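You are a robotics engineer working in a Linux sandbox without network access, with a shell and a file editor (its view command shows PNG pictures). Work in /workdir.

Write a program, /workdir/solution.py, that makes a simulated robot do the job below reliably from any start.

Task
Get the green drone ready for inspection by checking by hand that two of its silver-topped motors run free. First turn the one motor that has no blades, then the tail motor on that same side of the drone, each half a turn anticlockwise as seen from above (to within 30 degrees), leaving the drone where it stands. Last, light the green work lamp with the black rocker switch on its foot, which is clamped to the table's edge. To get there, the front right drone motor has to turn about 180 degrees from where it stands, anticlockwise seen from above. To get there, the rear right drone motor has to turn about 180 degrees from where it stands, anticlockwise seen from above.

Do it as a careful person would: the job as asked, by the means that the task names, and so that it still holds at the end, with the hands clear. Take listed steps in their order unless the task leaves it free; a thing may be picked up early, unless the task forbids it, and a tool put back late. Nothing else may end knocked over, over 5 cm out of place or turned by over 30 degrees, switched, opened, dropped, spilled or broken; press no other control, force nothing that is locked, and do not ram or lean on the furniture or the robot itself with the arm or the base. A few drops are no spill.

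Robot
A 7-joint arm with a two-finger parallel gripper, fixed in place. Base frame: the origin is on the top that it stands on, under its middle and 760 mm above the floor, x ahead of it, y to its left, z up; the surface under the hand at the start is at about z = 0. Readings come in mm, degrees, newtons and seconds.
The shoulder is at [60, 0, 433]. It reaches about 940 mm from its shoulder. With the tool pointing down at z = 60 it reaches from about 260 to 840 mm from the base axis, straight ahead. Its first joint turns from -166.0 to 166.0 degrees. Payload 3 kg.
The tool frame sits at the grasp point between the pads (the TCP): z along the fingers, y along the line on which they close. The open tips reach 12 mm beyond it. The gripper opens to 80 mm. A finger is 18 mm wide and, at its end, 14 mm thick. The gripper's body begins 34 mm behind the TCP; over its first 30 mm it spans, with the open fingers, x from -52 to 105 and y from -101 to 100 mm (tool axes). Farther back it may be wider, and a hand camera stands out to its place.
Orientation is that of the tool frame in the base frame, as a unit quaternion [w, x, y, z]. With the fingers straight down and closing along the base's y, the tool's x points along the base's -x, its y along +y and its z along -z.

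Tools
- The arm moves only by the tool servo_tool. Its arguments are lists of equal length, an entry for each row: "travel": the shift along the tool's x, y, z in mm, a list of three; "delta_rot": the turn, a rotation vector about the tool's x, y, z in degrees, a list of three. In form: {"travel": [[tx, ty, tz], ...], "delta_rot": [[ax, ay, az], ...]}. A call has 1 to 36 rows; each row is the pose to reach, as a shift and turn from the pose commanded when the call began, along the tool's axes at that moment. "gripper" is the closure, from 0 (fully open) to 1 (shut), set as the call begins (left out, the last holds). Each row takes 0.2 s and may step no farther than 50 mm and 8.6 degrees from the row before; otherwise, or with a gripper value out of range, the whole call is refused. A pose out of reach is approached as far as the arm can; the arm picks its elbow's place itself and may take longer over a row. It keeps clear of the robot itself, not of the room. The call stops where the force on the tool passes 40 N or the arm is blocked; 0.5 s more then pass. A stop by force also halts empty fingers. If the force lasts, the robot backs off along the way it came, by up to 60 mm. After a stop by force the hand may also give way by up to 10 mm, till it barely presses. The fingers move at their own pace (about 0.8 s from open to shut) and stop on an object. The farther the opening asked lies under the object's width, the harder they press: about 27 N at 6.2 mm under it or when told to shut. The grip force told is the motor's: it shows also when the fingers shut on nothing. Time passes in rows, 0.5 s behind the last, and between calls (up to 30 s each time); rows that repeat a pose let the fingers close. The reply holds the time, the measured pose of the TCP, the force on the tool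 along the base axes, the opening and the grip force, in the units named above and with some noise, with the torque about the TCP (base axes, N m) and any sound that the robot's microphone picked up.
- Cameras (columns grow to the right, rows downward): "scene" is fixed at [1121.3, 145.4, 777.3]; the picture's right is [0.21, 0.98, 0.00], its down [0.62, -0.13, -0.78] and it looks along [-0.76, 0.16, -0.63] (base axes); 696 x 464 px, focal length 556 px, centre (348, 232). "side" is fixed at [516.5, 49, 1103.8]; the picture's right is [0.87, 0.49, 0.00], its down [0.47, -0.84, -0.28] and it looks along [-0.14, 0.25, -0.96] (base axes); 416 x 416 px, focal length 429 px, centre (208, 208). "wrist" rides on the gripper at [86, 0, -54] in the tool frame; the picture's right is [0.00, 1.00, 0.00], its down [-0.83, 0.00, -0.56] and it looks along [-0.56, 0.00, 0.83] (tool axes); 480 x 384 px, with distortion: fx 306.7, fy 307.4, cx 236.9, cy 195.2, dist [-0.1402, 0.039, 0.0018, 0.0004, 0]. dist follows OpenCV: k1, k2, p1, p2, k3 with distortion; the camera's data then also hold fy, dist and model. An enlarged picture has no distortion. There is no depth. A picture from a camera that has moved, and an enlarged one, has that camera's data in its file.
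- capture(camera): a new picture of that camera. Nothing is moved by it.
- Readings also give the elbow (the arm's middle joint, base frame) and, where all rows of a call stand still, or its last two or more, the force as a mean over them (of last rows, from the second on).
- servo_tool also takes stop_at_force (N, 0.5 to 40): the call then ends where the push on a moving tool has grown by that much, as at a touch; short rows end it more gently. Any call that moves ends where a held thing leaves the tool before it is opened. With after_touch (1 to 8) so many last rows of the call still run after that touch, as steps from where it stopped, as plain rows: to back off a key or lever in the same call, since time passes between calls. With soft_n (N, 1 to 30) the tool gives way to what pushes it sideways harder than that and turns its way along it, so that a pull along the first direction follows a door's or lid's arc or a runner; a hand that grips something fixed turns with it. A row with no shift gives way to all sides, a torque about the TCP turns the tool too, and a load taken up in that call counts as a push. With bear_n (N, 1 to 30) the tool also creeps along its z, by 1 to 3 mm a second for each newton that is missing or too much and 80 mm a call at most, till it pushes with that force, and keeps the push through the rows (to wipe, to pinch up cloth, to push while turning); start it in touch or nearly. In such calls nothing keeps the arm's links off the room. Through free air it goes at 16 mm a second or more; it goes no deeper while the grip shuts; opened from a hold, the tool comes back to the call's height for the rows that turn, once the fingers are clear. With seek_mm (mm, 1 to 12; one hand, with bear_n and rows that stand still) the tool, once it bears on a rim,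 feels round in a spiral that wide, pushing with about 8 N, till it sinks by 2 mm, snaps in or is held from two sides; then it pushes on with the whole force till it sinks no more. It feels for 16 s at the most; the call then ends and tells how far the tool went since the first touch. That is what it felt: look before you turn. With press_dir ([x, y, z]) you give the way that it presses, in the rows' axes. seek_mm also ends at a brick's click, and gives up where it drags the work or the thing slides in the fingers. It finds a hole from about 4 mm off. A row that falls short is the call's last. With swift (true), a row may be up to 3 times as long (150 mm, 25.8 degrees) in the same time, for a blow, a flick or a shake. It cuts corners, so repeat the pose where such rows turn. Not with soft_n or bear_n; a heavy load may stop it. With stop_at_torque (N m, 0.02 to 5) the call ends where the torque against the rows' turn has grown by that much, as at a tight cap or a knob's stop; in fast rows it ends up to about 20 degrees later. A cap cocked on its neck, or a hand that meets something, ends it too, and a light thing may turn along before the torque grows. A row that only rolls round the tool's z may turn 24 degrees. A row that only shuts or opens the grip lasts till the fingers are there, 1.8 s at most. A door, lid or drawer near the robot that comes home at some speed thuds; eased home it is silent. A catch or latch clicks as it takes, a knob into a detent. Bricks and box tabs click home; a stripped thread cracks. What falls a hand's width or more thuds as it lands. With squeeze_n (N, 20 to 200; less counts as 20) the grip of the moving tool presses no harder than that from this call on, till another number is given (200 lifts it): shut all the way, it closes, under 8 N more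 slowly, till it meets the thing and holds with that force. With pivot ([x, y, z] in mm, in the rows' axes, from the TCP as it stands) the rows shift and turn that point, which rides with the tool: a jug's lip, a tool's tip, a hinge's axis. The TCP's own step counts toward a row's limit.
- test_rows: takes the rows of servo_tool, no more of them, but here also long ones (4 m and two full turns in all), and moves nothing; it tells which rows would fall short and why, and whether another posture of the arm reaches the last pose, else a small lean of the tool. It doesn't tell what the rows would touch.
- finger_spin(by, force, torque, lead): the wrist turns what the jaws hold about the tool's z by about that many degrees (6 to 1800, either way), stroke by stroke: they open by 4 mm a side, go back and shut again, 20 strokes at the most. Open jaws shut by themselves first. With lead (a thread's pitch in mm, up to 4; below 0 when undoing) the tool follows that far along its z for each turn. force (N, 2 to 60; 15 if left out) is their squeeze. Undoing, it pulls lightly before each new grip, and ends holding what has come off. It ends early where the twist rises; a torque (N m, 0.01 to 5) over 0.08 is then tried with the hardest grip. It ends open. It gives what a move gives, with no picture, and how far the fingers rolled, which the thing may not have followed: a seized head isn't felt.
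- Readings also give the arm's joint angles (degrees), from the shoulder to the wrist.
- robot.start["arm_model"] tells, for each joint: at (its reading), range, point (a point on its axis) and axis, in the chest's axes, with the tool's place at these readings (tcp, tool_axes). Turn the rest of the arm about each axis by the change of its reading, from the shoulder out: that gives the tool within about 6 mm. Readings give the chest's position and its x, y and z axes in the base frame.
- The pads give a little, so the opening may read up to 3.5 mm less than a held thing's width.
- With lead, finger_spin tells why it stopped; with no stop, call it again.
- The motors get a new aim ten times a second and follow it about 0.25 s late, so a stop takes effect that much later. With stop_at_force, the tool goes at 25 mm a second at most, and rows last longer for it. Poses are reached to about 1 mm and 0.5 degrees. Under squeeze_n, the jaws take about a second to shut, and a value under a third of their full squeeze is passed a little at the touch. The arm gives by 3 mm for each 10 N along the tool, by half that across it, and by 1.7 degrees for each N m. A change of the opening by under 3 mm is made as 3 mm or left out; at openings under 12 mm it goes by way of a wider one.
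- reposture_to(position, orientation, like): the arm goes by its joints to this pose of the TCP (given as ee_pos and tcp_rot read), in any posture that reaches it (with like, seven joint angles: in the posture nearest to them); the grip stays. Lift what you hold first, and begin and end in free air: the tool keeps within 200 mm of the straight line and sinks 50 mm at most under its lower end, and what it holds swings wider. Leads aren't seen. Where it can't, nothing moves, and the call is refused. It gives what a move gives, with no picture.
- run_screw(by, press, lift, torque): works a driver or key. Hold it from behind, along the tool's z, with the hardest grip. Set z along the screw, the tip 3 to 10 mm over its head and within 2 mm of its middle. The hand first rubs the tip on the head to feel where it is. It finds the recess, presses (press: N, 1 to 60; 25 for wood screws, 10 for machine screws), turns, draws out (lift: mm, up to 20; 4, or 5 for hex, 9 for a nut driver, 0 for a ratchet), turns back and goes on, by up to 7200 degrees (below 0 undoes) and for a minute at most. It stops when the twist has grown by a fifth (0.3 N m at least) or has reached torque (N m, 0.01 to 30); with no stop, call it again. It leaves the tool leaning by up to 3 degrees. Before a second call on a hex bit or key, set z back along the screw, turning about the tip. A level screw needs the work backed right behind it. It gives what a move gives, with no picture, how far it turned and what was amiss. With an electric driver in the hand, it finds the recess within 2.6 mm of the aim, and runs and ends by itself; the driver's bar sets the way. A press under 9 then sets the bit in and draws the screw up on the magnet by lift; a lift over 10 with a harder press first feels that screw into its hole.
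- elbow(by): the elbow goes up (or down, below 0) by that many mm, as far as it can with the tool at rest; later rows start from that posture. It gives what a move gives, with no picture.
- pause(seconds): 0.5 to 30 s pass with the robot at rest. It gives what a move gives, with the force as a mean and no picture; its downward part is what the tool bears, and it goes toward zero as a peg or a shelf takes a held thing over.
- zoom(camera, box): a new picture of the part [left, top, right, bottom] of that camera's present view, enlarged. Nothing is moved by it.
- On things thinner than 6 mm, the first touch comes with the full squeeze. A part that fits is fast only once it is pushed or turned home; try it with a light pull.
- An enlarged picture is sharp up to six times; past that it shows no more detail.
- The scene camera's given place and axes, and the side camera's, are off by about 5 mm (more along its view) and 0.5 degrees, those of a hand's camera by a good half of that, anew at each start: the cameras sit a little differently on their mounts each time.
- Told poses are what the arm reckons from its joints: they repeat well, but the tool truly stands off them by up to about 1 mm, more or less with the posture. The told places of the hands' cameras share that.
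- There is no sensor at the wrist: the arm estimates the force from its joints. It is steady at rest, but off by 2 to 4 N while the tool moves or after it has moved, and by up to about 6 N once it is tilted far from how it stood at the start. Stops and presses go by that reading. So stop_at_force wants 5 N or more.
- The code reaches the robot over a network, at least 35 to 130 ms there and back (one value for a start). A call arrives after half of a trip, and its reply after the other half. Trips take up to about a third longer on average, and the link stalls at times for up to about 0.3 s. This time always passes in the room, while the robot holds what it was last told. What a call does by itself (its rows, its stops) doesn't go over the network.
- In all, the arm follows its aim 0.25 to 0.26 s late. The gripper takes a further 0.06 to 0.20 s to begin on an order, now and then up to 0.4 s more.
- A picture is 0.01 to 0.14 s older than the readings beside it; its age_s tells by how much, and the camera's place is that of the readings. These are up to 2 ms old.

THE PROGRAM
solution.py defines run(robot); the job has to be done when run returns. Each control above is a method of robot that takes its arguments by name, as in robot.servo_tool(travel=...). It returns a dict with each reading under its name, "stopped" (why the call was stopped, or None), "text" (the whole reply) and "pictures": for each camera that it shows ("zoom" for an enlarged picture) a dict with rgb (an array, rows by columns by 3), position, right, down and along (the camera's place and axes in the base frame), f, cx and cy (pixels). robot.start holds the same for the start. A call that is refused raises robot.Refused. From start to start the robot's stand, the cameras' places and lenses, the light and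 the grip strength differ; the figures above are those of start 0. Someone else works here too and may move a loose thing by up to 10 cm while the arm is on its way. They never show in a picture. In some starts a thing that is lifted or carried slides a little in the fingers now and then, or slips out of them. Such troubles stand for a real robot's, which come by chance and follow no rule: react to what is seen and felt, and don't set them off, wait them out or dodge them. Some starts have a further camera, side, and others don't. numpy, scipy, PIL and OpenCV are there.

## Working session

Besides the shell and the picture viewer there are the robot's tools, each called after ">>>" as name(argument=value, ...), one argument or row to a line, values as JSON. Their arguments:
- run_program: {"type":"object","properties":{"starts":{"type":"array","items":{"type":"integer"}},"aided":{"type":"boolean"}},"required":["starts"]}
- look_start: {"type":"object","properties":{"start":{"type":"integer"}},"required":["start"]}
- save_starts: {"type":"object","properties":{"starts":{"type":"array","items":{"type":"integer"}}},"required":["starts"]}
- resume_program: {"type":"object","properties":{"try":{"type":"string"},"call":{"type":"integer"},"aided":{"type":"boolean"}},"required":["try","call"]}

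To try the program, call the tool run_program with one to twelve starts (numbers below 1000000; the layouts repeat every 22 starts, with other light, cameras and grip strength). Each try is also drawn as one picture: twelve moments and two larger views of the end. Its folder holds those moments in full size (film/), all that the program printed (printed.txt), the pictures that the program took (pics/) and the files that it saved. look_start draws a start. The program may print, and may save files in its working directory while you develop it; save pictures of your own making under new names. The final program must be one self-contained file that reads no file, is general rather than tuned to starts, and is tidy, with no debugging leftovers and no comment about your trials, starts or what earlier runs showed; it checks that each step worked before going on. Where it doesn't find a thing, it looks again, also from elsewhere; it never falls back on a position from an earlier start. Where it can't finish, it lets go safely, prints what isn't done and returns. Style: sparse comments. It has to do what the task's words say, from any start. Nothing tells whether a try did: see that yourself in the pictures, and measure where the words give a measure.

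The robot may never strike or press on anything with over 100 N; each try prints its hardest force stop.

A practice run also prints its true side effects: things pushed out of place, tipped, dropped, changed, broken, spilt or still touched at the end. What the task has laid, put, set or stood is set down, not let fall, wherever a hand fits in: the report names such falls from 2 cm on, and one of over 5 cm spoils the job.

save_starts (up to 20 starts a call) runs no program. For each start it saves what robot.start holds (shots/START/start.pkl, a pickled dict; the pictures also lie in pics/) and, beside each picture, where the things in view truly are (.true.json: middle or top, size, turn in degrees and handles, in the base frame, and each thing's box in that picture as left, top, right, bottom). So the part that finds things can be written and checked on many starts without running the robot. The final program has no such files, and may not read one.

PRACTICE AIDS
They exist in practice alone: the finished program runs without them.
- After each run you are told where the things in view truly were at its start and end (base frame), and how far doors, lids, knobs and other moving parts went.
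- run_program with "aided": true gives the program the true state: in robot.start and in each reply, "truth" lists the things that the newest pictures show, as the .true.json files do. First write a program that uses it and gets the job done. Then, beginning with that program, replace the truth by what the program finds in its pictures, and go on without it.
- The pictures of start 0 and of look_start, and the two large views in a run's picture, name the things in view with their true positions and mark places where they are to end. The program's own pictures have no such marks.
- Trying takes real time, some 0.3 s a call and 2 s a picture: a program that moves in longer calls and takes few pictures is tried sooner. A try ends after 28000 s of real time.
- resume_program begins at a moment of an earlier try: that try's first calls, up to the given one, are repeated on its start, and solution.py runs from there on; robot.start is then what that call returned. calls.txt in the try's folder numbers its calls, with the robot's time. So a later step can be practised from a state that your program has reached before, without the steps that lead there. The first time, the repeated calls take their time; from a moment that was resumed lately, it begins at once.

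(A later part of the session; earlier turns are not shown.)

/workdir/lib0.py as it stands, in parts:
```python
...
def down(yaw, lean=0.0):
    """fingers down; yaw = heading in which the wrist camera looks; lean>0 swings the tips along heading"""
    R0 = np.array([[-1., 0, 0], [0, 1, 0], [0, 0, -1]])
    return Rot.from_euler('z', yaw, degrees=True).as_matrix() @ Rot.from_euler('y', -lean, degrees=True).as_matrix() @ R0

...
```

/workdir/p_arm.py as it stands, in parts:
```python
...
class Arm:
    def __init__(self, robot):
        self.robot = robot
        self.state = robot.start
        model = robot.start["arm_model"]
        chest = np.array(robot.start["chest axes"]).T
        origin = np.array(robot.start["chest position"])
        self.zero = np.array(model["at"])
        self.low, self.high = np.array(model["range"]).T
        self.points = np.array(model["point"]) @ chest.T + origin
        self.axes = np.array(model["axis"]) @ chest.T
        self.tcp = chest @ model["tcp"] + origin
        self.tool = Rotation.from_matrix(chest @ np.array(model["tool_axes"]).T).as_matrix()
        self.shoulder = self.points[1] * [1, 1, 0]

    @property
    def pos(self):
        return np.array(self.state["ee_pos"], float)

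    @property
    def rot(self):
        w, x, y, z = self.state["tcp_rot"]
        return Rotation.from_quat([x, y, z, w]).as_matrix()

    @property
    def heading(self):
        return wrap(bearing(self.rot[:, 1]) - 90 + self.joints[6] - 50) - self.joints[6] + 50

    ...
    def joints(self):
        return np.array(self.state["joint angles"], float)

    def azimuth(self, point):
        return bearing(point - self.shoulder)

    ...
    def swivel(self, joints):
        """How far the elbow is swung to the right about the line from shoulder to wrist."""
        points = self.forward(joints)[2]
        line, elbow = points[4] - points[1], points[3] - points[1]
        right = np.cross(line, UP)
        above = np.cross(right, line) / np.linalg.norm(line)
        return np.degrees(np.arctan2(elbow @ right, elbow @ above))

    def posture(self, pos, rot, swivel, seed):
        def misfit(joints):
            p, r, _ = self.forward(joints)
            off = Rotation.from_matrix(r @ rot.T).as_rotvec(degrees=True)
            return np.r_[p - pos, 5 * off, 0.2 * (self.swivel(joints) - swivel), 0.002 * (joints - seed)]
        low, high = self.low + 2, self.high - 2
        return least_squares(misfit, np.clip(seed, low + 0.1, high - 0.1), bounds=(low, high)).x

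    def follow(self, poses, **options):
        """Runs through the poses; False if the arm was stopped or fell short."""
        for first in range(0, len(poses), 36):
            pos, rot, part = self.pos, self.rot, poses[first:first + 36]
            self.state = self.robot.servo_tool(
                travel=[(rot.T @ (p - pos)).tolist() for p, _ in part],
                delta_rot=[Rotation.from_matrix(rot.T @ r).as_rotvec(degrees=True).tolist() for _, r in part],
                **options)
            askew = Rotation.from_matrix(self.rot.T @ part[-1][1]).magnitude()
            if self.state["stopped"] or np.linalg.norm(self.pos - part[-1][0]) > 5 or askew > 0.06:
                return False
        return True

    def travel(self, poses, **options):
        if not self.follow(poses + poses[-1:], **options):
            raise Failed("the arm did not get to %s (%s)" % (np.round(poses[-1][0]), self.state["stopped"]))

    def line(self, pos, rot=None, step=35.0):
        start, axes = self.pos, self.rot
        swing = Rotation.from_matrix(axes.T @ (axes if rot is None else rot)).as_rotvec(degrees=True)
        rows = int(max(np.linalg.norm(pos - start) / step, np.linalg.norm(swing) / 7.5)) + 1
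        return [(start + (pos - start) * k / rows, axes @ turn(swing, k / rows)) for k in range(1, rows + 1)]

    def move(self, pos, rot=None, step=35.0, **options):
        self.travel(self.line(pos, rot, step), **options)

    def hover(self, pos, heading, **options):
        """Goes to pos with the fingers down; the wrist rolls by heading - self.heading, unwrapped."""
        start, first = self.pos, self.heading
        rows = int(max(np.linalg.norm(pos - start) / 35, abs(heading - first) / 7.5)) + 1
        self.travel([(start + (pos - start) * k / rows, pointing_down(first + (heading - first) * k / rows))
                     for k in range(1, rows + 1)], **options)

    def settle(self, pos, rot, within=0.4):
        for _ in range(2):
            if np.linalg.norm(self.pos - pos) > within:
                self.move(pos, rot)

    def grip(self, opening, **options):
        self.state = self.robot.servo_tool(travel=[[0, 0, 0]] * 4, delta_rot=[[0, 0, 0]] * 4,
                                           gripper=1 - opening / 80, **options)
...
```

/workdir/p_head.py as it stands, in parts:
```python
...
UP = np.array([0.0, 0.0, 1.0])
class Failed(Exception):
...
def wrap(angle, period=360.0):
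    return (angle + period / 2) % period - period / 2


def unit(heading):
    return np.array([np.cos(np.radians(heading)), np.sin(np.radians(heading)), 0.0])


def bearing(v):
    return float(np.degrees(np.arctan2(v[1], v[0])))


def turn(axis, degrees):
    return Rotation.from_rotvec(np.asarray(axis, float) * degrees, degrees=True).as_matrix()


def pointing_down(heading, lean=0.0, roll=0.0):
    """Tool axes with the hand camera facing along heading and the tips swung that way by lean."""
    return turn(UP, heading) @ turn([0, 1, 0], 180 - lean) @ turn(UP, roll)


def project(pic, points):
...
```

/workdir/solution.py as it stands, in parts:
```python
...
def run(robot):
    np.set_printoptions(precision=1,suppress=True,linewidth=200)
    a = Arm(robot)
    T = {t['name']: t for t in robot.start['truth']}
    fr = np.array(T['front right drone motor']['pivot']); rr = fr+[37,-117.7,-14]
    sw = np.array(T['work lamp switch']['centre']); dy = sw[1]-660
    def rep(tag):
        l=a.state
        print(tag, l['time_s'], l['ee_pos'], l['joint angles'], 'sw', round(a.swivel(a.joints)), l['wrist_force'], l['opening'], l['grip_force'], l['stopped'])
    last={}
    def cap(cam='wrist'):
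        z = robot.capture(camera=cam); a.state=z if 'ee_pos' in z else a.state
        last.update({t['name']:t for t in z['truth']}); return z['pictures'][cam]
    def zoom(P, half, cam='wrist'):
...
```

View /workdir/v/m.png

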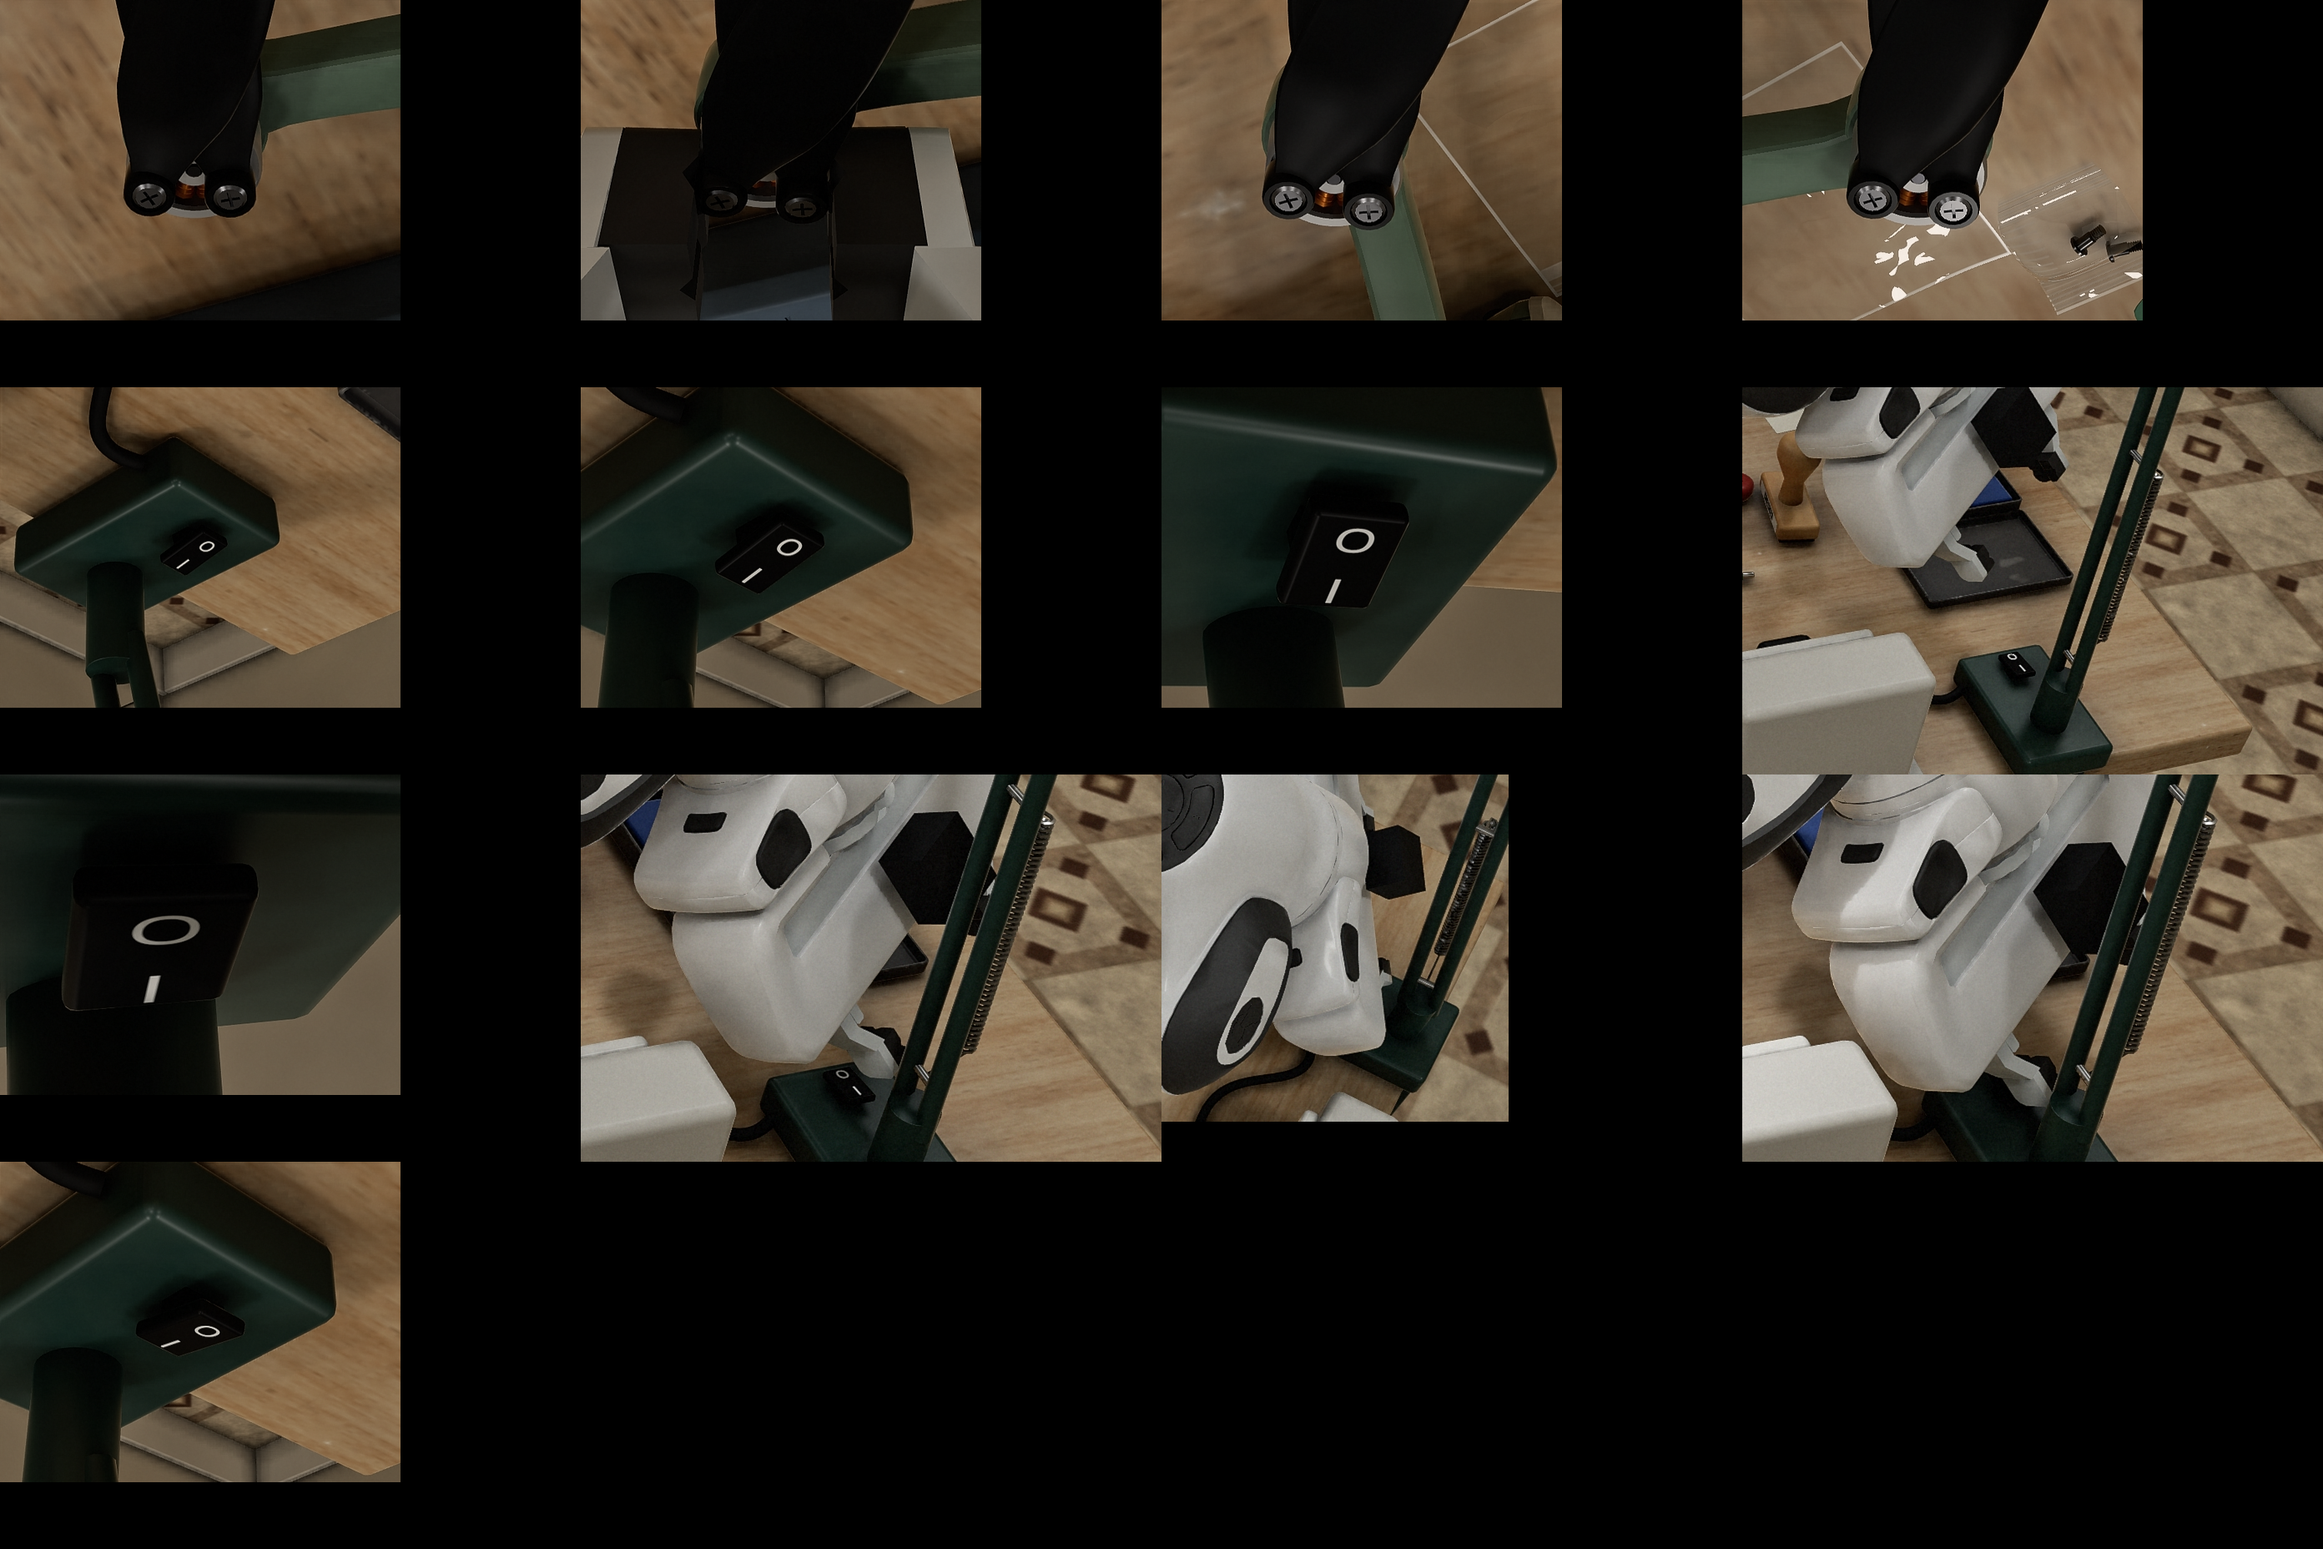

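```bash
cd /workdir; python3 - <<'E'
s=open('p_arm.py').read()
s=s.replace("""        self.shoulder = self.points[1] * [1, 1, 0]
""","""        self.shoulder = self.points[1] * [1, 1, 0]
        self.aim = self.pos, self.rot
        self.side = 1
""")
i=s.index('    def follow(')
s=s[:i]+'''    def follow(self, poses, **options):
        """Runs through the poses; False if the arm was stopped or fell short."""
        for first in range(0, len(poses), 36):
            (pos, rot), part = self.aim, poses[first:first + 36]
            self.state = self.robot.servo_tool(
                travel=[(rot.T @ (p - pos)).tolist() for p, _ in part],
                delta_rot=[rotvec(rot.T @ r).tolist() for _, r in part], **options)
            pos, rot = part[-1]
            off, askew = self.pos - pos, rotvec(rot.T @ self.rot)
            if self.state["stopped"] or np.linalg.norm(off) > 5 or np.linalg.norm(askew) > 3:
                self.aim = self.pos, self.rot
                return False
            # The commanded pose is never told, so the record of it is drawn toward the readings.
            self.aim = pos + 0.25 * off, rot @ turn(askew, 0.25)
        return True

    def travel(self, poses, **options):
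        if not self.follow(poses + poses[-1:], **options):
            raise Failed("the arm did not get to %s (%s)" % (np.round(poses[-1][0]), self.state["stopped"]))

    def line(self, pos, rot=None, step=35.0):
        start, axes = self.aim
        swing = np.zeros(3) if rot is None else rotvec(axes.T @ rot)
        rows = int(max(np.linalg.norm(pos - start) / step, np.linalg.norm(swing) / 7.5)) + 1
        return [(start + (pos - start) * k / rows, axes @ turn(swing, k / rows)) for k in range(1, rows + 1)]

    def move(self, pos, rot=None, step=35.0, **options):
        self.travel(self.line(pos, rot, step), **options)

    def glide(self, pos, rot, **options):
        """A long move, in short legs, with the elbow kept down."""
        poses = self.line(pos, rot)
        for first in range(0, len(poses), 4):
            self.lower_elbow()
            self.travel(poses[first:first + 4], **options)

    def heading_for(self, wrist):
        """The heading, fingers down, at which the last joint reads wrist."""
        return bearing(self.rot[:, 1]) - 90 + self.joints[6] - wrist

    def roll_to(self, heading):
        """Rolls the upright hand to a heading from heading_for, the long way round if need be."""
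        by = heading - self.heading_for(self.joints[6])
        for _ in range(int(abs(by) > 150)):
            self.move(self.aim[0], turn(UP, by / 2) @ self.aim[1])
        self.move(self.aim[0], pointing_down(heading))

    def grip(self, opening, **options):
        self.state = self.robot.servo_tool(travel=[[0, 0, 0]] * 4, delta_rot=[[0, 0, 0]] * 4,
                                           gripper=1 - opening / 80, **options)

    def lower_elbow(self):
        """Swings the elbow out to self.side in small steps, with the tool at rest."""
        (pos, rot), side = self.aim, self.side
        x, y, z, w = Rotation.from_matrix(rot).as_quat()
        for _ in range(6):
            now, seed = side * self.swivel(self.joints), self.joints
            if now > 50:
                return
            if now < 15:
                seed[:3] = self.azimuth(pos) - 85 * side, 20, 85 * side
                seed[4], seed[6] = -40 * side, seed[6] + 25 * side
            like = self.posture(pos, rot, side * min(max(now, 0) + 22, 65), seed)
            self.state = self.robot.reposture_to(position=pos.tolist(), orientation=[w, x, y, z],
                                                 like=like.tolist())
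            if self.state["stopped"]:
                break
        raise Failed("the elbow could not be swung aside")


'''
s=s.replace("""    @property
    def heading(self):
        return wrap(bearing(self.rot[:, 1]) - 90 + self.joints[6] - 50) - self.joints[6] + 50

""","").replace("off = Rotation.from_matrix(r @ rot.T).as_rotvec(degrees=True)","off = rotvec(r @ rot.T)")
open('p_arm.py','w').write(s)
s=open('p_head.py').read()
s=s.replace("def pointing_down","""def rotvec(rot):
    return Rotation.from_matrix(rot).as_rotvec(degrees=True)


def pointing_down""")
open('p_head.py','w').write(s)
E
cat > ex4.py <<'E'
def run(robot):
    import pickle
    np.set_printoptions(precision=1,suppress=True,linewidth=200)
    a = Arm(robot)
    T = {t['name']: t for t in robot.start['truth']}
    fr = np.array(T['front right drone motor']['pivot']); rr = fr+[37,-117.7,-14]
    sw = np.array(T['work lamp switch']['centre']); dy = sw[1]-660
    log=[]
    def rep(tag):
        l=a.state
        print(tag, l['time_s'], l['ee_pos'], a.pos-a.aim[0], l['joint angles'], 'sw', round(a.swivel(a.joints)), l['wrist_force'], l['opening'], l['stopped'])
    def keep(tag,z,k):
        log.append(dict(tag=tag,pic=z['pictures'][k],pos=a.pos,rot=a.rot,truth=z.get('truth'),keys=list(z))); return z['pictures'][k]
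    def cap(tag,cam='wrist'):
        return keep(tag,robot.capture(camera=cam),cam)
    def zoom(tag, P, half, cam='wrist'):
        c = cap(tag+'_full',cam)
        u, v = project(c, P); h,w=c['rgb'].shape[:2]
        u=np.clip(u,half,w-half); v=np.clip(v,half,h-half)
        keep(tag,robot.zoom(camera=cam, box=[int(u - half), int(v - half), int(u + half), int(v + half)]),'zoom')
    az=a.azimuth(a.pos)
    a.move(a.shoulder+335*unit(az)+235*UP); rep('hub')
    for az2 in (45,a.azimuth(fr+[-61,-69,0])):
        h=a.heading_for(a.joints[6]); n=int(max(abs(az2-az),abs(az2-h))/5)+1
        a.travel([(a.shoulder+335*unit(az+(az2-az)*k/n)+235*UP,pointing_down(h+(az2-h)*k/n)) for k in range(1,n+1)]); rep('hub2'); az=az2
        cap('hub')
    zoom('foot',sw,40,'scene')
    a.move(a.shoulder+380*unit(az2)+235*UP)
    a.lower_elbow(); rep('swing')
    R=pointing_down(az2,-30)
    a.glide(fr*[1,1,0]+[-61,-69,300]-R@[86,0,-54],R); rep('survey'); cap('survey')
    a.glide(fr+50*UP,pointing_down(az2),gripper=1-30/80)
    for m in (fr,rr):
        if m is rr: a.move(fr+60*UP); a.glide(rr+60*UP,a.aim[1]); a.move(m+50*UP)
        h0=a.heading_for(45)
        for k in (2,1,0) if m is fr else (3,):
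            a.roll_to(h0+90*k if m is fr else 72+180); rep('look'); zoom('fr' if m is fr else 'rr',m,55)
        for k in range(2):
            h=a.heading_for(0) if m is fr else 72+90*k
            a.lower_elbow(); a.roll_to(h)
            if m is rr and k==0: zoom('rr',m,55)
            off=unit(h)*(5.5 if m is rr else 0)
            a.move(m+off+25*UP,pointing_down(h)); rep('pre')
            ok=a.follow(a.line(m+off+7*UP,pointing_down(h),5),stop_at_force=8); rep('down')
            a.grip(0,squeeze_n=20); rep('grip')
            p,R=a.aim
            a.follow([(p-off+turn(UP,90*i/12)@off,R@turn(UP,-90*i/12)) for i in range(1,13)]); rep('turned')
            a.grip(30); rep('open')
            a.move(a.aim[0]+20*UP,step=10); a.move(m+50*UP); zoom('fr' if m is fr else 'rr',m,55)
    a.roll_to(a.heading_for(0)); rep('unwound')
    a.glide(rr+150*UP,pointing_down(45),gripper=0); rep('up')
    a.glide(sw+[-130,-150,170],pointing_down(45,10)); rep('way'); zoom('way',sw,55)
    a.glide(sw+[-75,-75,110],pointing_down(45,20)); rep('view'); zoom('view',sw,45); cap('dark','scene')
    R=pointing_down(50,40,20); c=np.array([577,660+dy,31.]); p=c-R@[9,-51,12]
    a.move(p-50*unit(50)+60*UP,R); rep('pre'); zoom('pre',sw,45)
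    a.move(p+14*UP,R,step=15); rep('above')
    a.follow(a.line(p-7*UP,R,1.5),stop_at_force=10); rep('press'); print(a.state['text'].split('\n')[-2:], list(a.state))
    a.move(p+14*UP,R); a.move(p-50*unit(50)+60*UP,R); zoom('pre_on',sw,45)
    a.move(sw+[-75,-75,110],pointing_down(45,20)); rep('view'); zoom('view_on',sw,45); cap('lit','scene')
    pickle.dump(log,open('log.pkl','wb'))
E
cat p_head.py p_arm.py ex4.py > solution.py
```

```text
(no output)
```

>>> run_program(
  starts=[1,14],
  aided=true,
)

```text
start 1: the program crashed; ended at 30 s after 20 calls; force stops 0; side effects: none; picture: runs/008_start1/film.png
truly, at the start (base frame, mm): front right drone motor middle [445.0, -2.0, 48.0], turned to 0.0 degrees (shut 0.0, open 360.0); rear right drone motor middle [482.0, -120.0, 34.0], turned to 0.0 degrees (shut 0.0, open 360.0); work lamp switch middle [570.0, 560.0, 28.0], turned to -0.0 degrees (shut 0.0, open 20.0); yaw stick middle [245.0, 275.0, 50.0], turned to -0.0 degrees (shut 0.0, open 25.0); blue pry stick middle [454.0, 153.0, 3.0], turned 99.0 degrees; black usb plug middle [539.0, 242.0, 4.0], turned 130.0 degrees; dusting brush middle [355.0, 360.0, 8.0], turned -87.0 degrees; green work lamp plug middle [573.0, 400.0, 58.0], turned -90.0 degrees; pen middle [425.0, 370.0, 5.0], turned -98.0 degrees; small black plug middle [472.0, 122.0, 3.0], turned -155.0 degrees; black usb lead middle [536.0, 167.0, 2.0]; white usb plug middle [463.0, 99.0, 4.0], turned 15.0 degrees; small screwdriver middle [490.0, 95.0, 4.0], turned 24.0 degrees; white usb lead middle [426.0, 71.0, 7.0]; small white plug middle [444.0, 78.0, 3.0], turned -41.0 degrees; throttle stick middle [231.0, 390.0, 50.0], turned to -0.0 degrees (shut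 0.0, open 25.0)
truly, at the end (base frame, mm): front right drone motor middle [445.0, -2.0, 48.0], turned to 0.0 degrees (shut 0.0, open 360.0); rear right drone motor middle [482.0, -120.0, 34.0], turned to 0.0 degrees (shut 0.0, open 360.0); work lamp switch middle [570.0, 560.0, 28.0], turned to -0.0 degrees (shut 0.0, open 20.0); front right drone arm middle [437.0, -7.0, 35.0], turned to 90.0 degrees (shut 0.0, open 90.0); drone power button middle [377.0, -49.0, 44.0], slid to -0.0 (shut 0.0, open 2.0); lens filter middle [498.0, 32.0, 23.0], turned 21.0 degrees; lens filter middle [510.0, 2.0, 22.0], turned 21.0 degrees; drone battery middle [498.0, -42.0, 10.0], turned -6.0 degrees; drone camera middle [369.0, -25.0, 17.0], turned to 0.0 degrees (shut 0.0, open 80.0); green drone middle [384.0, -71.0, 22.0], turned 108.0 degrees; white usb lead middle [426.0, 71.0, 7.0]; lens filter middle [524.0, 42.0, 20.0], turned 21.0 degrees; small white plug middle [444.0, 78.0, 3.0], turned -41.0 degrees; filter case middle [534.0, 28.0, 16.0], turned 21.0 degrees; battery catch middle [530.0, -46.0, 18.0], slid to -0.0 (shut 0.0, open 2.0); lens filter middle [536.0, 12.0, 18.0], turned 22.0 degrees
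truly, parts that move: front right drone motor turns from 0 (shut) to 360 (open) degrees: 0 at the start, 0 to 0 on the way, 0 at the end; rear right drone motor turns from 0 (shut) to 360 (open) degrees: 0 at the start, 0 to 0 on the way, 0 at the end; work lamp switch turns from 0 (shut) to 20 (open) degrees: -0 at the start, -0 to -0 on the way, -0 at the end; yaw stick turns from 0 (shut) to 25 (open) degrees: -0 at the start, -0 to -0 on the way, -0 at the end; throttle stick turns from 0 (shut) to 25 (open) degrees: -0 at the start, -0 to -0 on the way, -0 at the end; remote's PHOTO button slides from 0 (shut) to 2 (open) mm: -0 at the start, -0 to -0 on the way, -0 at the end; remote's COMPASS button slides from 0 (shut) to 2 (open) mm: -0 at the start, -0 to -0 on the way, -0 at the end; remote's LEVEL button slides from 0 (shut) to 2 (open) mm: -0 at the start, -0 to -0 on the way, -0 at the end
hub 1.6 [338.4, 185.7, 234.9] [-0.3  0.1 -0.1] [31.4, -12.0, 2.6, 168.0, 1.4, 23.9, 32.9] sw -1 [-0.2, -0.4, 1.5] 79.9 None
hub2 4.3 [296.6, 236.7, 234.7] [-0.1 -0.1 -0.2] [43.0, -11.9, 2.3, 167.9, 1.1, 24.0, -0.8] sw 0 [2.0, -0.4, 1.1] 79.9 None
hub2 7.5 [387.1, -72.1, 234.7] [-0.  -0.3 -0.2] [4.7, -12.4, -19.9, 167.8, -9.5, 24.2, 6.1] sw 4 [-0.3, 2.1, 1.2] 79.9 None
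swing 16.0 [431.0, -81.1, 234.4] [-0.1  0.1 -0.5] [-112.9, 64.1, 90.6, 153.0, -76.9, 67.1, 50.1] sw 64 [0.2, 1.8, -0.3] 79.9 None
survey 17.6 [430.5, -80.7, 210.5] [0.1 0.3 0.2] [-93.0, 63.5, 80.7, 133.7, -53.9, 87.0, 42.7] sw 62 [-0.7, 0.4, 0.4] 79.9 None
look 27.3 [445.3, -1.8, 101.8] [ 0.4  0.1 -0.1] [-81.8, 59.7, 62.4, 146.0, -93.7, 50.1, -134.3] sw 54 [-0.2, 0.6, 2.4] 29.7 None
Traceback (most recent call last):
  File "solution.py", line 221, in run
    a.roll_to(h0+90*k if m is fr else 72+180); rep('look'); zoom('fr' if m is fr else 'rr',m,55)
    ~~~~~~~~~^^^^^^^^^^^^^^^^^^^^^^^^^^^^^^^^
  File "solution.py", line 159, in roll_to
    self.move(self.aim[0], turn(UP, by / 2) @ self.aim[1])
    ~~~~~~~~~^^^^^^^^^^^^^^^^^^^^^^^^^^^^^^^^^^^^^^^^^^^^^
  File "solution.py", line 142, in move
    self.travel(self.line(pos, rot, step), **options)
    ~~~~~~~~~~~^^^^^^^^^^^^^^^^^^^^^^^^^^^^^^^^^^^^^^
  File "solution.py", line 133, in travel
    raise Failed("the arm did not get to %s (%s)" % (np.round(poses[-1][0]), self.state["stopped"]))
<run_path>.Failed: the arm did not get to [445.  -2. 102.] (None)

start 14: the program crashed; ended at 30 s after 20 calls; force stops 0; side effects: none; picture: runs/008_start14/film.png
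truly, at the start (base frame, mm): front right drone motor middle [445.0, 48.0, 48.0], turned to 0.0 degrees (shut 0.0, open 360.0); rear right drone motor middle [482.0, -70.0, 34.0], turned to 0.0 degrees (shut 0.0, open 360.0); work lamp switch middle [570.0, 610.0, 28.0], turned to -0.0 degrees (shut 0.0, open 20.0); green work lamp plug middle [573.0, 450.0, 58.0], turned -90.0 degrees; yaw stick middle [245.0, 325.0, 50.0], turned to -0.0 degrees (shut 0.0, open 25.0); dusting brush middle [355.0, 410.0, 8.0], turned -87.0 degrees; pen middle [425.0, 420.0, 5.0], turned -98.0 degrees; throttle stick middle [231.0, 440.0, 50.0], turned to -0.0 degrees (shut 0.0, open 25.0); black usb plug middle [539.0, 292.0, 4.0], turned 130.0 degrees; blue pry stick middle [454.0, 203.0, 3.0], turned 99.0 degrees; camera tilt slider middle [215.0, 395.0, 36.0], slid to 0.0 (shut 0.0, open 32.0); rubber stamp middle [380.0, 540.0, 39.0], turned -10.0 degrees; remote's PHOTO button middle [200.0, 321.0, 33.0], slid to -0.0 (shut 0.0, open 2.0); remote's COMPASS button middle [197.0, 349.0, 33.0], slid to -0.0 (shut 0.0, open 2.0); black usb lead middle [536.0, 217.0, 2.0]; small black plug middle [472.0, 172.0, 3.0], turned -155.0 degrees
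truly, at the end (base frame, mm): front right drone motor middle [445.0, 48.0, 48.0], turned to 0.0 degrees (shut 0.0, open 360.0); rear right drone motor middle [482.0, -70.0, 34.0], turned to 0.0 degrees (shut 0.0, open 360.0); work lamp switch middle [570.0, 610.0, 28.0], turned to -0.0 degrees (shut 0.0, open 20.0); front right drone arm middle [437.0, 43.0, 35.0], turned to 90.0 degrees (shut 0.0, open 90.0); drone power button middle [377.0, 1.0, 44.0], slid to -0.0 (shut 0.0, open 2.0); lens filter middle [498.0, 82.0, 23.0], turned 21.0 degrees; lens filter middle [510.0, 52.0, 22.0], turned 21.0 degrees; drone battery middle [498.0, 8.0, 10.0], turned -6.0 degrees; drone camera middle [369.0, 25.0, 17.0], turned to 0.0 degrees (shut 0.0, open 80.0); green drone middle [384.0, -21.0, 22.0], turned 108.0 degrees; white usb lead middle [426.0, 121.0, 7.0]; lens filter middle [524.0, 92.0, 20.0], turned 21.0 degrees; small white plug middle [444.0, 128.0, 3.0], turned -41.0 degrees; battery catch middle [530.0, 4.0, 18.0], slid to -0.0 (shut 0.0, open 2.0); filter case middle [534.0, 78.0, 16.0], turned 21.0 degrees; lens filter middle [536.0, 62.0, 18.0], turned 22.0 degrees
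truly, parts that move: front right drone motor turns from 0 (shut) to 360 (open) degrees: 0 at the start, 0 to 0 on the way, 0 at the end; rear right drone motor turns from 0 (shut) to 360 (open) degrees: 0 at the start, 0 to 0 on the way, 0 at the end; work lamp switch turns from 0 (shut) to 20 (open) degrees: -0 at the start, -0 to -0 on the way, -0 at the end; yaw stick turns from 0 (shut) to 25 (open) degrees: -0 at the start, -0 to -0 on the way, -0 at the end; throttle stick turns from 0 (shut) to 25 (open) degrees: -0 at the start, -0 to -0 on the way, -0 at the end; camera tilt slider slides from 0 (shut) to 32 (open) mm: 0 at the start, 0 to 0 on the way, 0 at the end; remote's PHOTO button slides from 0 (shut) to 2 (open) mm: -0 at the start, -0 to -0 on the way, -0 at the end; remote's COMPASS button slides from 0 (shut) to 2 (open) mm: -0 at the start, -0 to -0 on the way, -0 at the end
hub 2.1 [304.7, 228.1, 235.0] [-0.3 -0.4  0. ] [39.7, -12.0, 3.8, 168.0, 2.0, 23.8, 41.6] sw -1 [-0.8, -0.5, 0.7] 79.9 None
hub2 4.7 [296.8, 236.5, 234.9] [-0.1 -0.4 -0.1] [46.4, -11.9, -1.7, 168.0, -0.7, 23.9, 0.5] sw 0 [-1.7, -1.4, 0.7] 79.9 None
hub2 7.5 [394.9, -21.7, 235.5] [ 0.4 -0.   0.4] [15.7, -12.6, -22.4, 167.4, -11.7, 25.0, 8.0] sw 5 [0.5, 0.3, 1.0] 79.9 None
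swing 15.7 [439.4, -24.7, 234.8] [ 0.1 -0.1 -0.2] [-103.9, 62.4, 90.7, 152.8, -75.7, 66.0, 49.5] sw 62 [-1.6, 1.0, 0.7] 79.9 None
survey 17.2 [432.1, -23.4, 210.6] [0.5 0.5 0.3] [-85.0, 62.0, 80.8, 135.2, -53.3, 85.8, 42.4] sw 61 [-0.2, 1.3, -0.4] 79.9 None
look 26.9 [445.3, 47.9, 101.5] [ 0.3 -0.1 -0.4] [-73.7, 59.3, 62.1, 145.4, -93.3, 49.6, -134.5] sw 54 [-0.1, 0.4, 0.5] 29.9 None
Traceback (most recent call last):
  File "solution.py", line 221, in run
    a.roll_to(h0+90*k if m is fr else 72+180); rep('look'); zoom('fr' if m is fr else 'rr',m,55)
    ~~~~~~~~~^^^^^^^^^^^^^^^^^^^^^^^^^^^^^^^^
  File "solution.py", line 159, in roll_to
    self.move(self.aim[0], turn(UP, by / 2) @ self.aim[1])
    ~~~~~~~~~^^^^^^^^^^^^^^^^^^^^^^^^^^^^^^^^^^^^^^^^^^^^^
  File "solution.py", line 142, in move
    self.travel(self.line(pos, rot, step), **options)
    ~~~~~~~~~~~^^^^^^^^^^^^^^^^^^^^^^^^^^^^^^^^^^^^^^
  File "solution.py", line 133, in travel
    raise Failed("the arm did not get to %s (%s)" % (np.round(poses[-1][0]), self.state["stopped"]))
<run_path>.Failed: the arm did not get to [445.  48. 102.] (None)
```

```bash
cd /workdir; python3 - <<'E'
s=open('p_arm.py').read()
i=s.index('    def heading_for('); j=s.index('    def grip(')
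s=s[:i]+'''    def twist(self, heading):
        """How far the last joint would be from the middle of its range, hand upright, at this heading."""
        now = bearing(self.rot[:, 1]) - 90
        return wrap(self.joints[6] - self.wrist_middle + now - heading)

    def roll_to(self, heading):
        """Rolls the upright hand to a heading, by the way round that the wrist allows."""
        pos, rot = self.aim
        by = self.joints[6] - self.wrist_middle - self.twist(heading)
        rows = int(abs(by) / 15) + 1
        self.travel([(pos, turn(UP, by * k / rows) @ rot) for k in range(1, rows + 1)])

'''+s[j:]
s=s.replace("""        self.aim = self.pos, self.rot
        self.side""","""        self.wrist_middle = (self.low[6] + self.high[6]) / 2
        self.aim = self.pos, self.rot
        self.side""")
s=s.replace("pos, rot = self.aim\n        by =","pos, rot = self.aim\n        by =").replace("rows = int(abs(by) / 15) + 1","rows = int(abs(by) / 7.5) + 1")
open('p_arm.py','w').write(s)
s=open('ex4.py').read()
s=s.replace("a.heading_for(a.joints[6])","bearing(a.rot[:,1])-90").replace("a.heading_for(45)","a.twist(0)-90").replace("a.heading_for(0)","(a.twist(0)-45)")
s=s.replace("if m is rr: a.move(fr+60*UP);","if m is rr: a.move(fr+60*UP); a.roll_to(a.twist(0));")
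s=s.replace("if m is fr else (3,):","if m is fr else ():")
open('ex4.py','w').write(s)
E
cat p_head.py p_arm.py ex4.py > solution.py
```

```text
(no output)
```

>>> run_program(
  starts=[1],
  aided=true,
)

```text
start 1: the program crashed; ended at 91 s after 67 calls; force stops 0; side effects: none; picture: runs/009_start1/film.png
truly, at the start (base frame, mm): front right drone motor middle [445.0, -2.0, 48.0], turned to 0.0 degrees (shut 0.0, open 360.0); rear right drone motor middle [482.0, -120.0, 34.0], turned to 0.0 degrees (shut 0.0, open 360.0); work lamp switch middle [570.0, 560.0, 28.0], turned to -0.0 degrees (shut 0.0, open 20.0); yaw stick middle [245.0, 275.0, 50.0], turned to -0.0 degrees (shut 0.0, open 25.0); blue pry stick middle [454.0, 153.0, 3.0], turned 99.0 degrees; black usb plug middle [539.0, 242.0, 4.0], turned 130.0 degrees; dusting brush middle [355.0, 360.0, 8.0], turned -87.0 degrees; green work lamp plug middle [573.0, 400.0, 58.0], turned -90.0 degrees; pen middle [425.0, 370.0, 5.0], turned -98.0 degrees; small black plug middle [472.0, 122.0, 3.0], turned -155.0 degrees; black usb lead middle [536.0, 167.0, 2.0]; white usb plug middle [463.0, 99.0, 4.0], turned 15.0 degrees; small screwdriver middle [490.0, 95.0, 4.0], turned 24.0 degrees; white usb lead middle [426.0, 71.0, 7.0]; small white plug middle [444.0, 78.0, 3.0], turned -41.0 degrees; throttle stick middle [231.0, 390.0, 50.0], turned to -0.0 degrees (shut 0.0, open 25.0)
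truly, at the end (base frame, mm): front right drone motor middle [443.0, -1.0, 48.0], turned to 178.9 degrees (shut 0.0, open 360.0); rear right drone motor middle [481.0, -119.0, 34.0], turned to 181.2 degrees (shut 0.0, open 360.0); work lamp switch middle [570.0, 560.0, 28.0], turned to -0.0 degrees (shut 0.0, open 20.0); plain right-hand rear propeller middle [492.0, -104.0, 42.0], turned to -9.3 degrees (shut 0.0, open 360.0); plain right-hand rear propeller middle [489.0, -102.0, 40.0], turned to 2.6 degrees (shut 0.0, open 360.0); rear right drone arm middle [458.0, -114.0, 26.0], turned to 51.7 degrees (shut 0.0, open 52.0); clear zip bag middle [442.0, -148.0, 0.0], its own corners [[416.0, -176.0, 0.0], [473.0, -170.0, 1.0], [468.0, -119.0, 0.0], [411.0, -125.0, 0.0]], 100% lying open; screw sachet middle [485.0, -173.0, 3.0], turned 92.0 degrees; drone battery flap middle [401.0, -130.0, 19.0], turned to -0.0 degrees (shut 0.0, open 115.0); dotted left-hand green-tipped propeller middle [513.0, -185.0, 1.0], turned -152.0 degrees; dotted left-hand green-tipped propeller middle [547.0, -151.0, 1.0], turned 41.0 degrees; drone battery middle [498.0, -42.0, 10.0], turned -6.0 degrees; plain right-hand green-tipped propeller middle [557.0, -147.0, 4.0], turned -137.0 degrees; dotted left-hand green-tipped propeller middle [525.0, -191.0, 1.0], turned -144.0 degrees; battery catch middle [530.0, -46.0, 18.0], slid to -0.0 (shut 0.0, open 2.0); plain right-hand green-tipped propeller middle [574.0, -138.0, 2.0], turned -126.0 degrees
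truly, parts that move: front right drone motor turns from 0 (shut) to 360 (open) degrees: 0 at the start, 0 to 178.9 on the way, 178.9 at the end; rear right drone motor turns from 0 (shut) to 360 (open) degrees: 0 at the start, -0.5 to 181.2 on the way, 181.2 at the end; work lamp switch turns from 0 (shut) to 20 (open) degrees: -0 at the start, -0 to -0 on the way, -0 at the end; yaw stick turns from 0 (shut) to 25 (open) degrees: -0 at the start, -0 to -0 on the way, -0 at the end; throttle stick turns from 0 (shut) to 25 (open) degrees: -0 at the start, -0 to -0 on the way, -0 at the end; remote's PHOTO button slides from 0 (shut) to 2 (open) mm: -0 at the start, -0 to -0 on the way, -0 at the end; remote's COMPASS button slides from 0 (shut) to 2 (open) mm: -0 at the start, -0 to -0 on the way, -0 at the end; remote's LEVEL button slides from 0 (shut) to 2 (open) mm: -0 at the start, -0 to -0 on the way, -0 at the end
3, 2.7] sw 55 [0.5, 1.2, 1.1] 30.2 None
grip 53.0 [445.2, -2.3, 59.7] [ 0.1 -0.2  0.5] [-77.0, 63.5, 55.4, 142.2, -100.0, 48.4, 2.8] sw 55 [-1.0, -1.1, 2.3] 15.4 None
turned 55.9 [444.6, -1.6, 59.3] [-0.4  0.3  0.1] [-73.1, 58.8, 52.5, 142.1, -98.0, 43.1, -86.0] sw 49 [-1.7, -0.1, 1.6] 15.4 None
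open 57.5 [444.6, -1.6, 59.2] [-0.4  0.3 -0. ] [-73.1, 58.8, 52.5, 142.1, -98.0, 43.1, -86.0] sw 49 [-1.9, -0.5, 1.8] 30.5 None
pre 69.4 [483.3, -114.2, 62.8] [-0.3  0.2 -0.2] [-89.0, 68.7, 58.4, 134.3, -95.7, 52.8, -30.6] sw 59 [-0.2, 0.8, 2.1] 30.5 None
down 70.8 [483.7, -114.5, 44.9] [ 0.  -0.  -0.1] [-87.9, 70.9, 56.5, 132.6, -98.1, 52.7, -30.1] sw 60 [-0.2, 0.2, 2.1] 30.5 None
grip 72.7 [483.7, -114.5, 44.8] [ 0.  -0.  -0.2] [-87.8, 70.9, 56.5, 132.6, -97.9, 52.6, -30.3] sw 60 [-0.7, -0.8, 3.2] 15.7 None
turned 75.7 [476.6, -117.6, 44.9] [-0.1  0.3 -0.1] [-86.0, 66.7, 54.1, 133.4, -96.5, 48.8, -119.9] sw 55 [-0.9, 0.4, 0.3] 15.7 None
open 77.2 [476.6, -117.6, 44.8] [-0.1  0.3 -0.2] [-86.0, 66.7, 54.1, 133.4, -96.5, 48.8, -119.9] sw 55 [-0.7, 0.1, 0.2] 29.7 None
pre 81.6 [476.9, -118.5, 62.8] [ 0.1 -0.4 -0.2] [-87.4, 64.3, 56.1, 135.0, -93.8, 48.5, -120.6] sw 54 [-0.8, -1.4, 0.4] 29.7 None
down 83.0 [477.1, -118.3, 45.4] [ 0.2 -0.2  0.3] [-86.1, 66.6, 54.1, 133.3, -96.2, 48.4, -119.9] sw 55 [-0.1, 0.1, 2.6] 29.7 None
grip 84.9 [477.2, -118.2, 45.5] [ 0.3 -0.1  0.4] [-86.1, 66.6, 54.1, 133.4, -96.2, 48.4, -119.8] sw 55 [-0.2, 0.1, 2.4] 15.7 None
turned 88.5 [479.6, -123.6, 45.0] [-0.6  1.1 -0.1] [-75.0, 55.3, 44.4, 132.7, -89.0, 35.0, -209.0] sw 39 [2.0, 0.4, 4.4] 15.7 None
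open 90.2 [479.3, -123.7, 44.8] [-0.9  1.  -0.3] [-75.0, 55.3, 44.3, 132.7, -89.0, 34.9, -209.0] sw 39 [0.3, 0.4, 2.8] 29.7 None
Traceback (most recent call last):
  File "solution.py", line 235, in run
    a.move(a.aim[0]+20*UP,step=10); a.move(m+50*UP); zoom('fr' if m is fr else 'rr',m,55)
    ~~~~~~^^^^^^^^^^^^^^^^^^^^^^^^
  File "solution.py", line 143, in move
    self.travel(self.line(pos, rot, step), **options)
    ~~~~~~~~~~~^^^^^^^^^^^^^^^^^^^^^^^^^^^^^^^^^^^^^^
  File "solution.py", line 134, in travel
    raise Failed("the arm did not get to %s (%s)" % (np.round(poses[-1][0]), self.state["stopped"]))
<run_path>.Failed: the arm did not get to [ 480. -125.   65.] (None)
```

```bash
cd /workdir; cut -c1-170 runs/009_start1/printed.txt | sed -n 5,20p; python3 - <<'E'
s=open('/workdir/ex4.py').read()
s=s.replace("""h=(a.twist(0)-45) if m is fr else 72+90*k
""","""h=(a.twist(0)-45) if m is fr else min((68+90*k,248+90*k),key=lambda h:abs(a.twist(h+45)))
""").replace("off=unit(h)*(5.5 if m is rr else 0)","off=unit(68+90*k)*(6 if m is rr else 0)")
s=s.replace("if m is rr and k==0: zoom('rr',m,55)","if m is rr: zoom('rr',m,55)")
s=s.replace("    a.roll_to((a.twist(0)-45)); rep('unwound')","    a.roll_to(a.twist(0)); zoom('rr',m,55); a.roll_to(45); zoom('rr',m,55); rep('unwound')")
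open('/workdir/ex4.py','w').write(s)
E
cat p_head.py p_arm.py ex4.py > solution.py
```

```text
survey 17.6 [430.6, -80.9, 210.2] [ 0.2  0.2 -0. ] [-93.0, 63.8, 80.9, 133.9, -54.4, 87.2, 42.6] sw 62 [-0.6, 0.5, 0.3] 79.9 None
look 25.6 [445.1, -1.9, 102.0] [ 0.  0. -0.] [-82.2, 60.0, 62.5, 146.1, -94.1, 50.1, -133.9] sw 55 [-2.3, 0.7, 1.2] 29.7 None
look 28.9 [444.7, -1.7, 101.6] [-0.3  0.2 -0.3] [-83.6, 62.5, 63.5, 146.1, -95.1, 52.9, -44.5] sw 58 [-0.8, 0.1, 0.3] 29.7 None
look 32.4 [445.1, -2.0, 102.0] [ 0.1 -0.1  0.1] [-85.0, 65.3, 64.7, 146.1, -96.0, 56.0, 45.3] sw 61 [-0.8, -0.7, 2.1] 29.7 None
pre 35.6 [444.6, -2.8, 76.6] [-0.3 -0.6 -0.3] [-82.0, 66.1, 60.0, 144.0, -99.1, 53.2, 1.1] sw 60 [0.0, 0.4, 2.6] 29.7 None
down 37.0 [445.0, -2.2, 59.6] [ 0.  -0.2  0.5] [-80.1, 67.6, 57.4, 142.4, -101.4, 52.5, 2.1] sw 60 [-2.3, -1.3, 3.2] 29.7 None
grip 38.8 [445.0, -2.3, 59.7] [ 0.  -0.2  0.6] [-80.2, 67.6, 57.4, 142.4, -101.4, 52.5, 2.1] sw 60 [-2.5, -1.0, 3.3] 15.4 None
turned 41.7 [444.7, -1.5, 59.7] [-0.2  0.4  0.4] [-75.7, 61.9, 54.5, 142.1, -99.0, 46.7, -86.7] sw 53 [-0.6, 1.3, 0.6] 15.4 None
open 43.3 [444.7, -1.5, 59.7] [-0.2  0.4  0.4] [-75.7, 62.0, 54.5, 142.1, -99.0, 46.7, -86.7] sw 53 [0.0, 1.4, 0.5] 30.2 None
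pre 49.7 [445.0, -2.1, 76.6] [ 0.  -0.1 -0.3] [-78.6, 61.3, 57.7, 143.8, -97.3, 48.1, 1.8] sw 54 [-0.8, -0.5, 1.7] 30.2 None
down 51.0 [445.4, -2.2, 59.8] [ 0.3 -0.2  0.6] [-77.2, 63.6, 55.4, 142.2, -100.0, 48.3, 2.7] sw 55 [0.5, 1.2, 1.1] 30.2 None
grip 53.0 [445.2, -2.3, 59.7] [ 0.1 -0.2  0.5] [-77.0, 63.5, 55.4, 142.2, -100.0, 48.4, 2.8] sw 55 [-1.0, -1.1, 2.3] 15.4 None
turned 55.9 [444.6, -1.6, 59.3] [-0.4  0.3  0.1] [-73.1, 58.8, 52.5, 142.1, -98.0, 43.1, -86.0] sw 49 [-1.7, -0.1, 1.6] 15.4 None
open 57.5 [444.6, -1.6, 59.2] [-0.4  0.3 -0. ] [-73.1, 58.8, 52.5, 142.1, -98.0, 43.1, -86.0] sw 49 [-1.9, -0.5, 1.8] 30.5 None
pre 69.4 [483.3, -114.2, 62.8] [-0.3  0.2 -0.2] [-89.0, 68.7, 58.4, 134.3, -95.7, 52.8, -30.6] sw 59 [-0.2, 0.8, 2.1] 30.5 None
down 70.8 [483.7, -114.5, 44.9] [ 0.  -0.  -0.1] [-87.9, 70.9, 56.5, 132.6, -98.1, 52.7, -30.1] sw 60 [-0.2, 0.2, 2.1] 30.5 None
```

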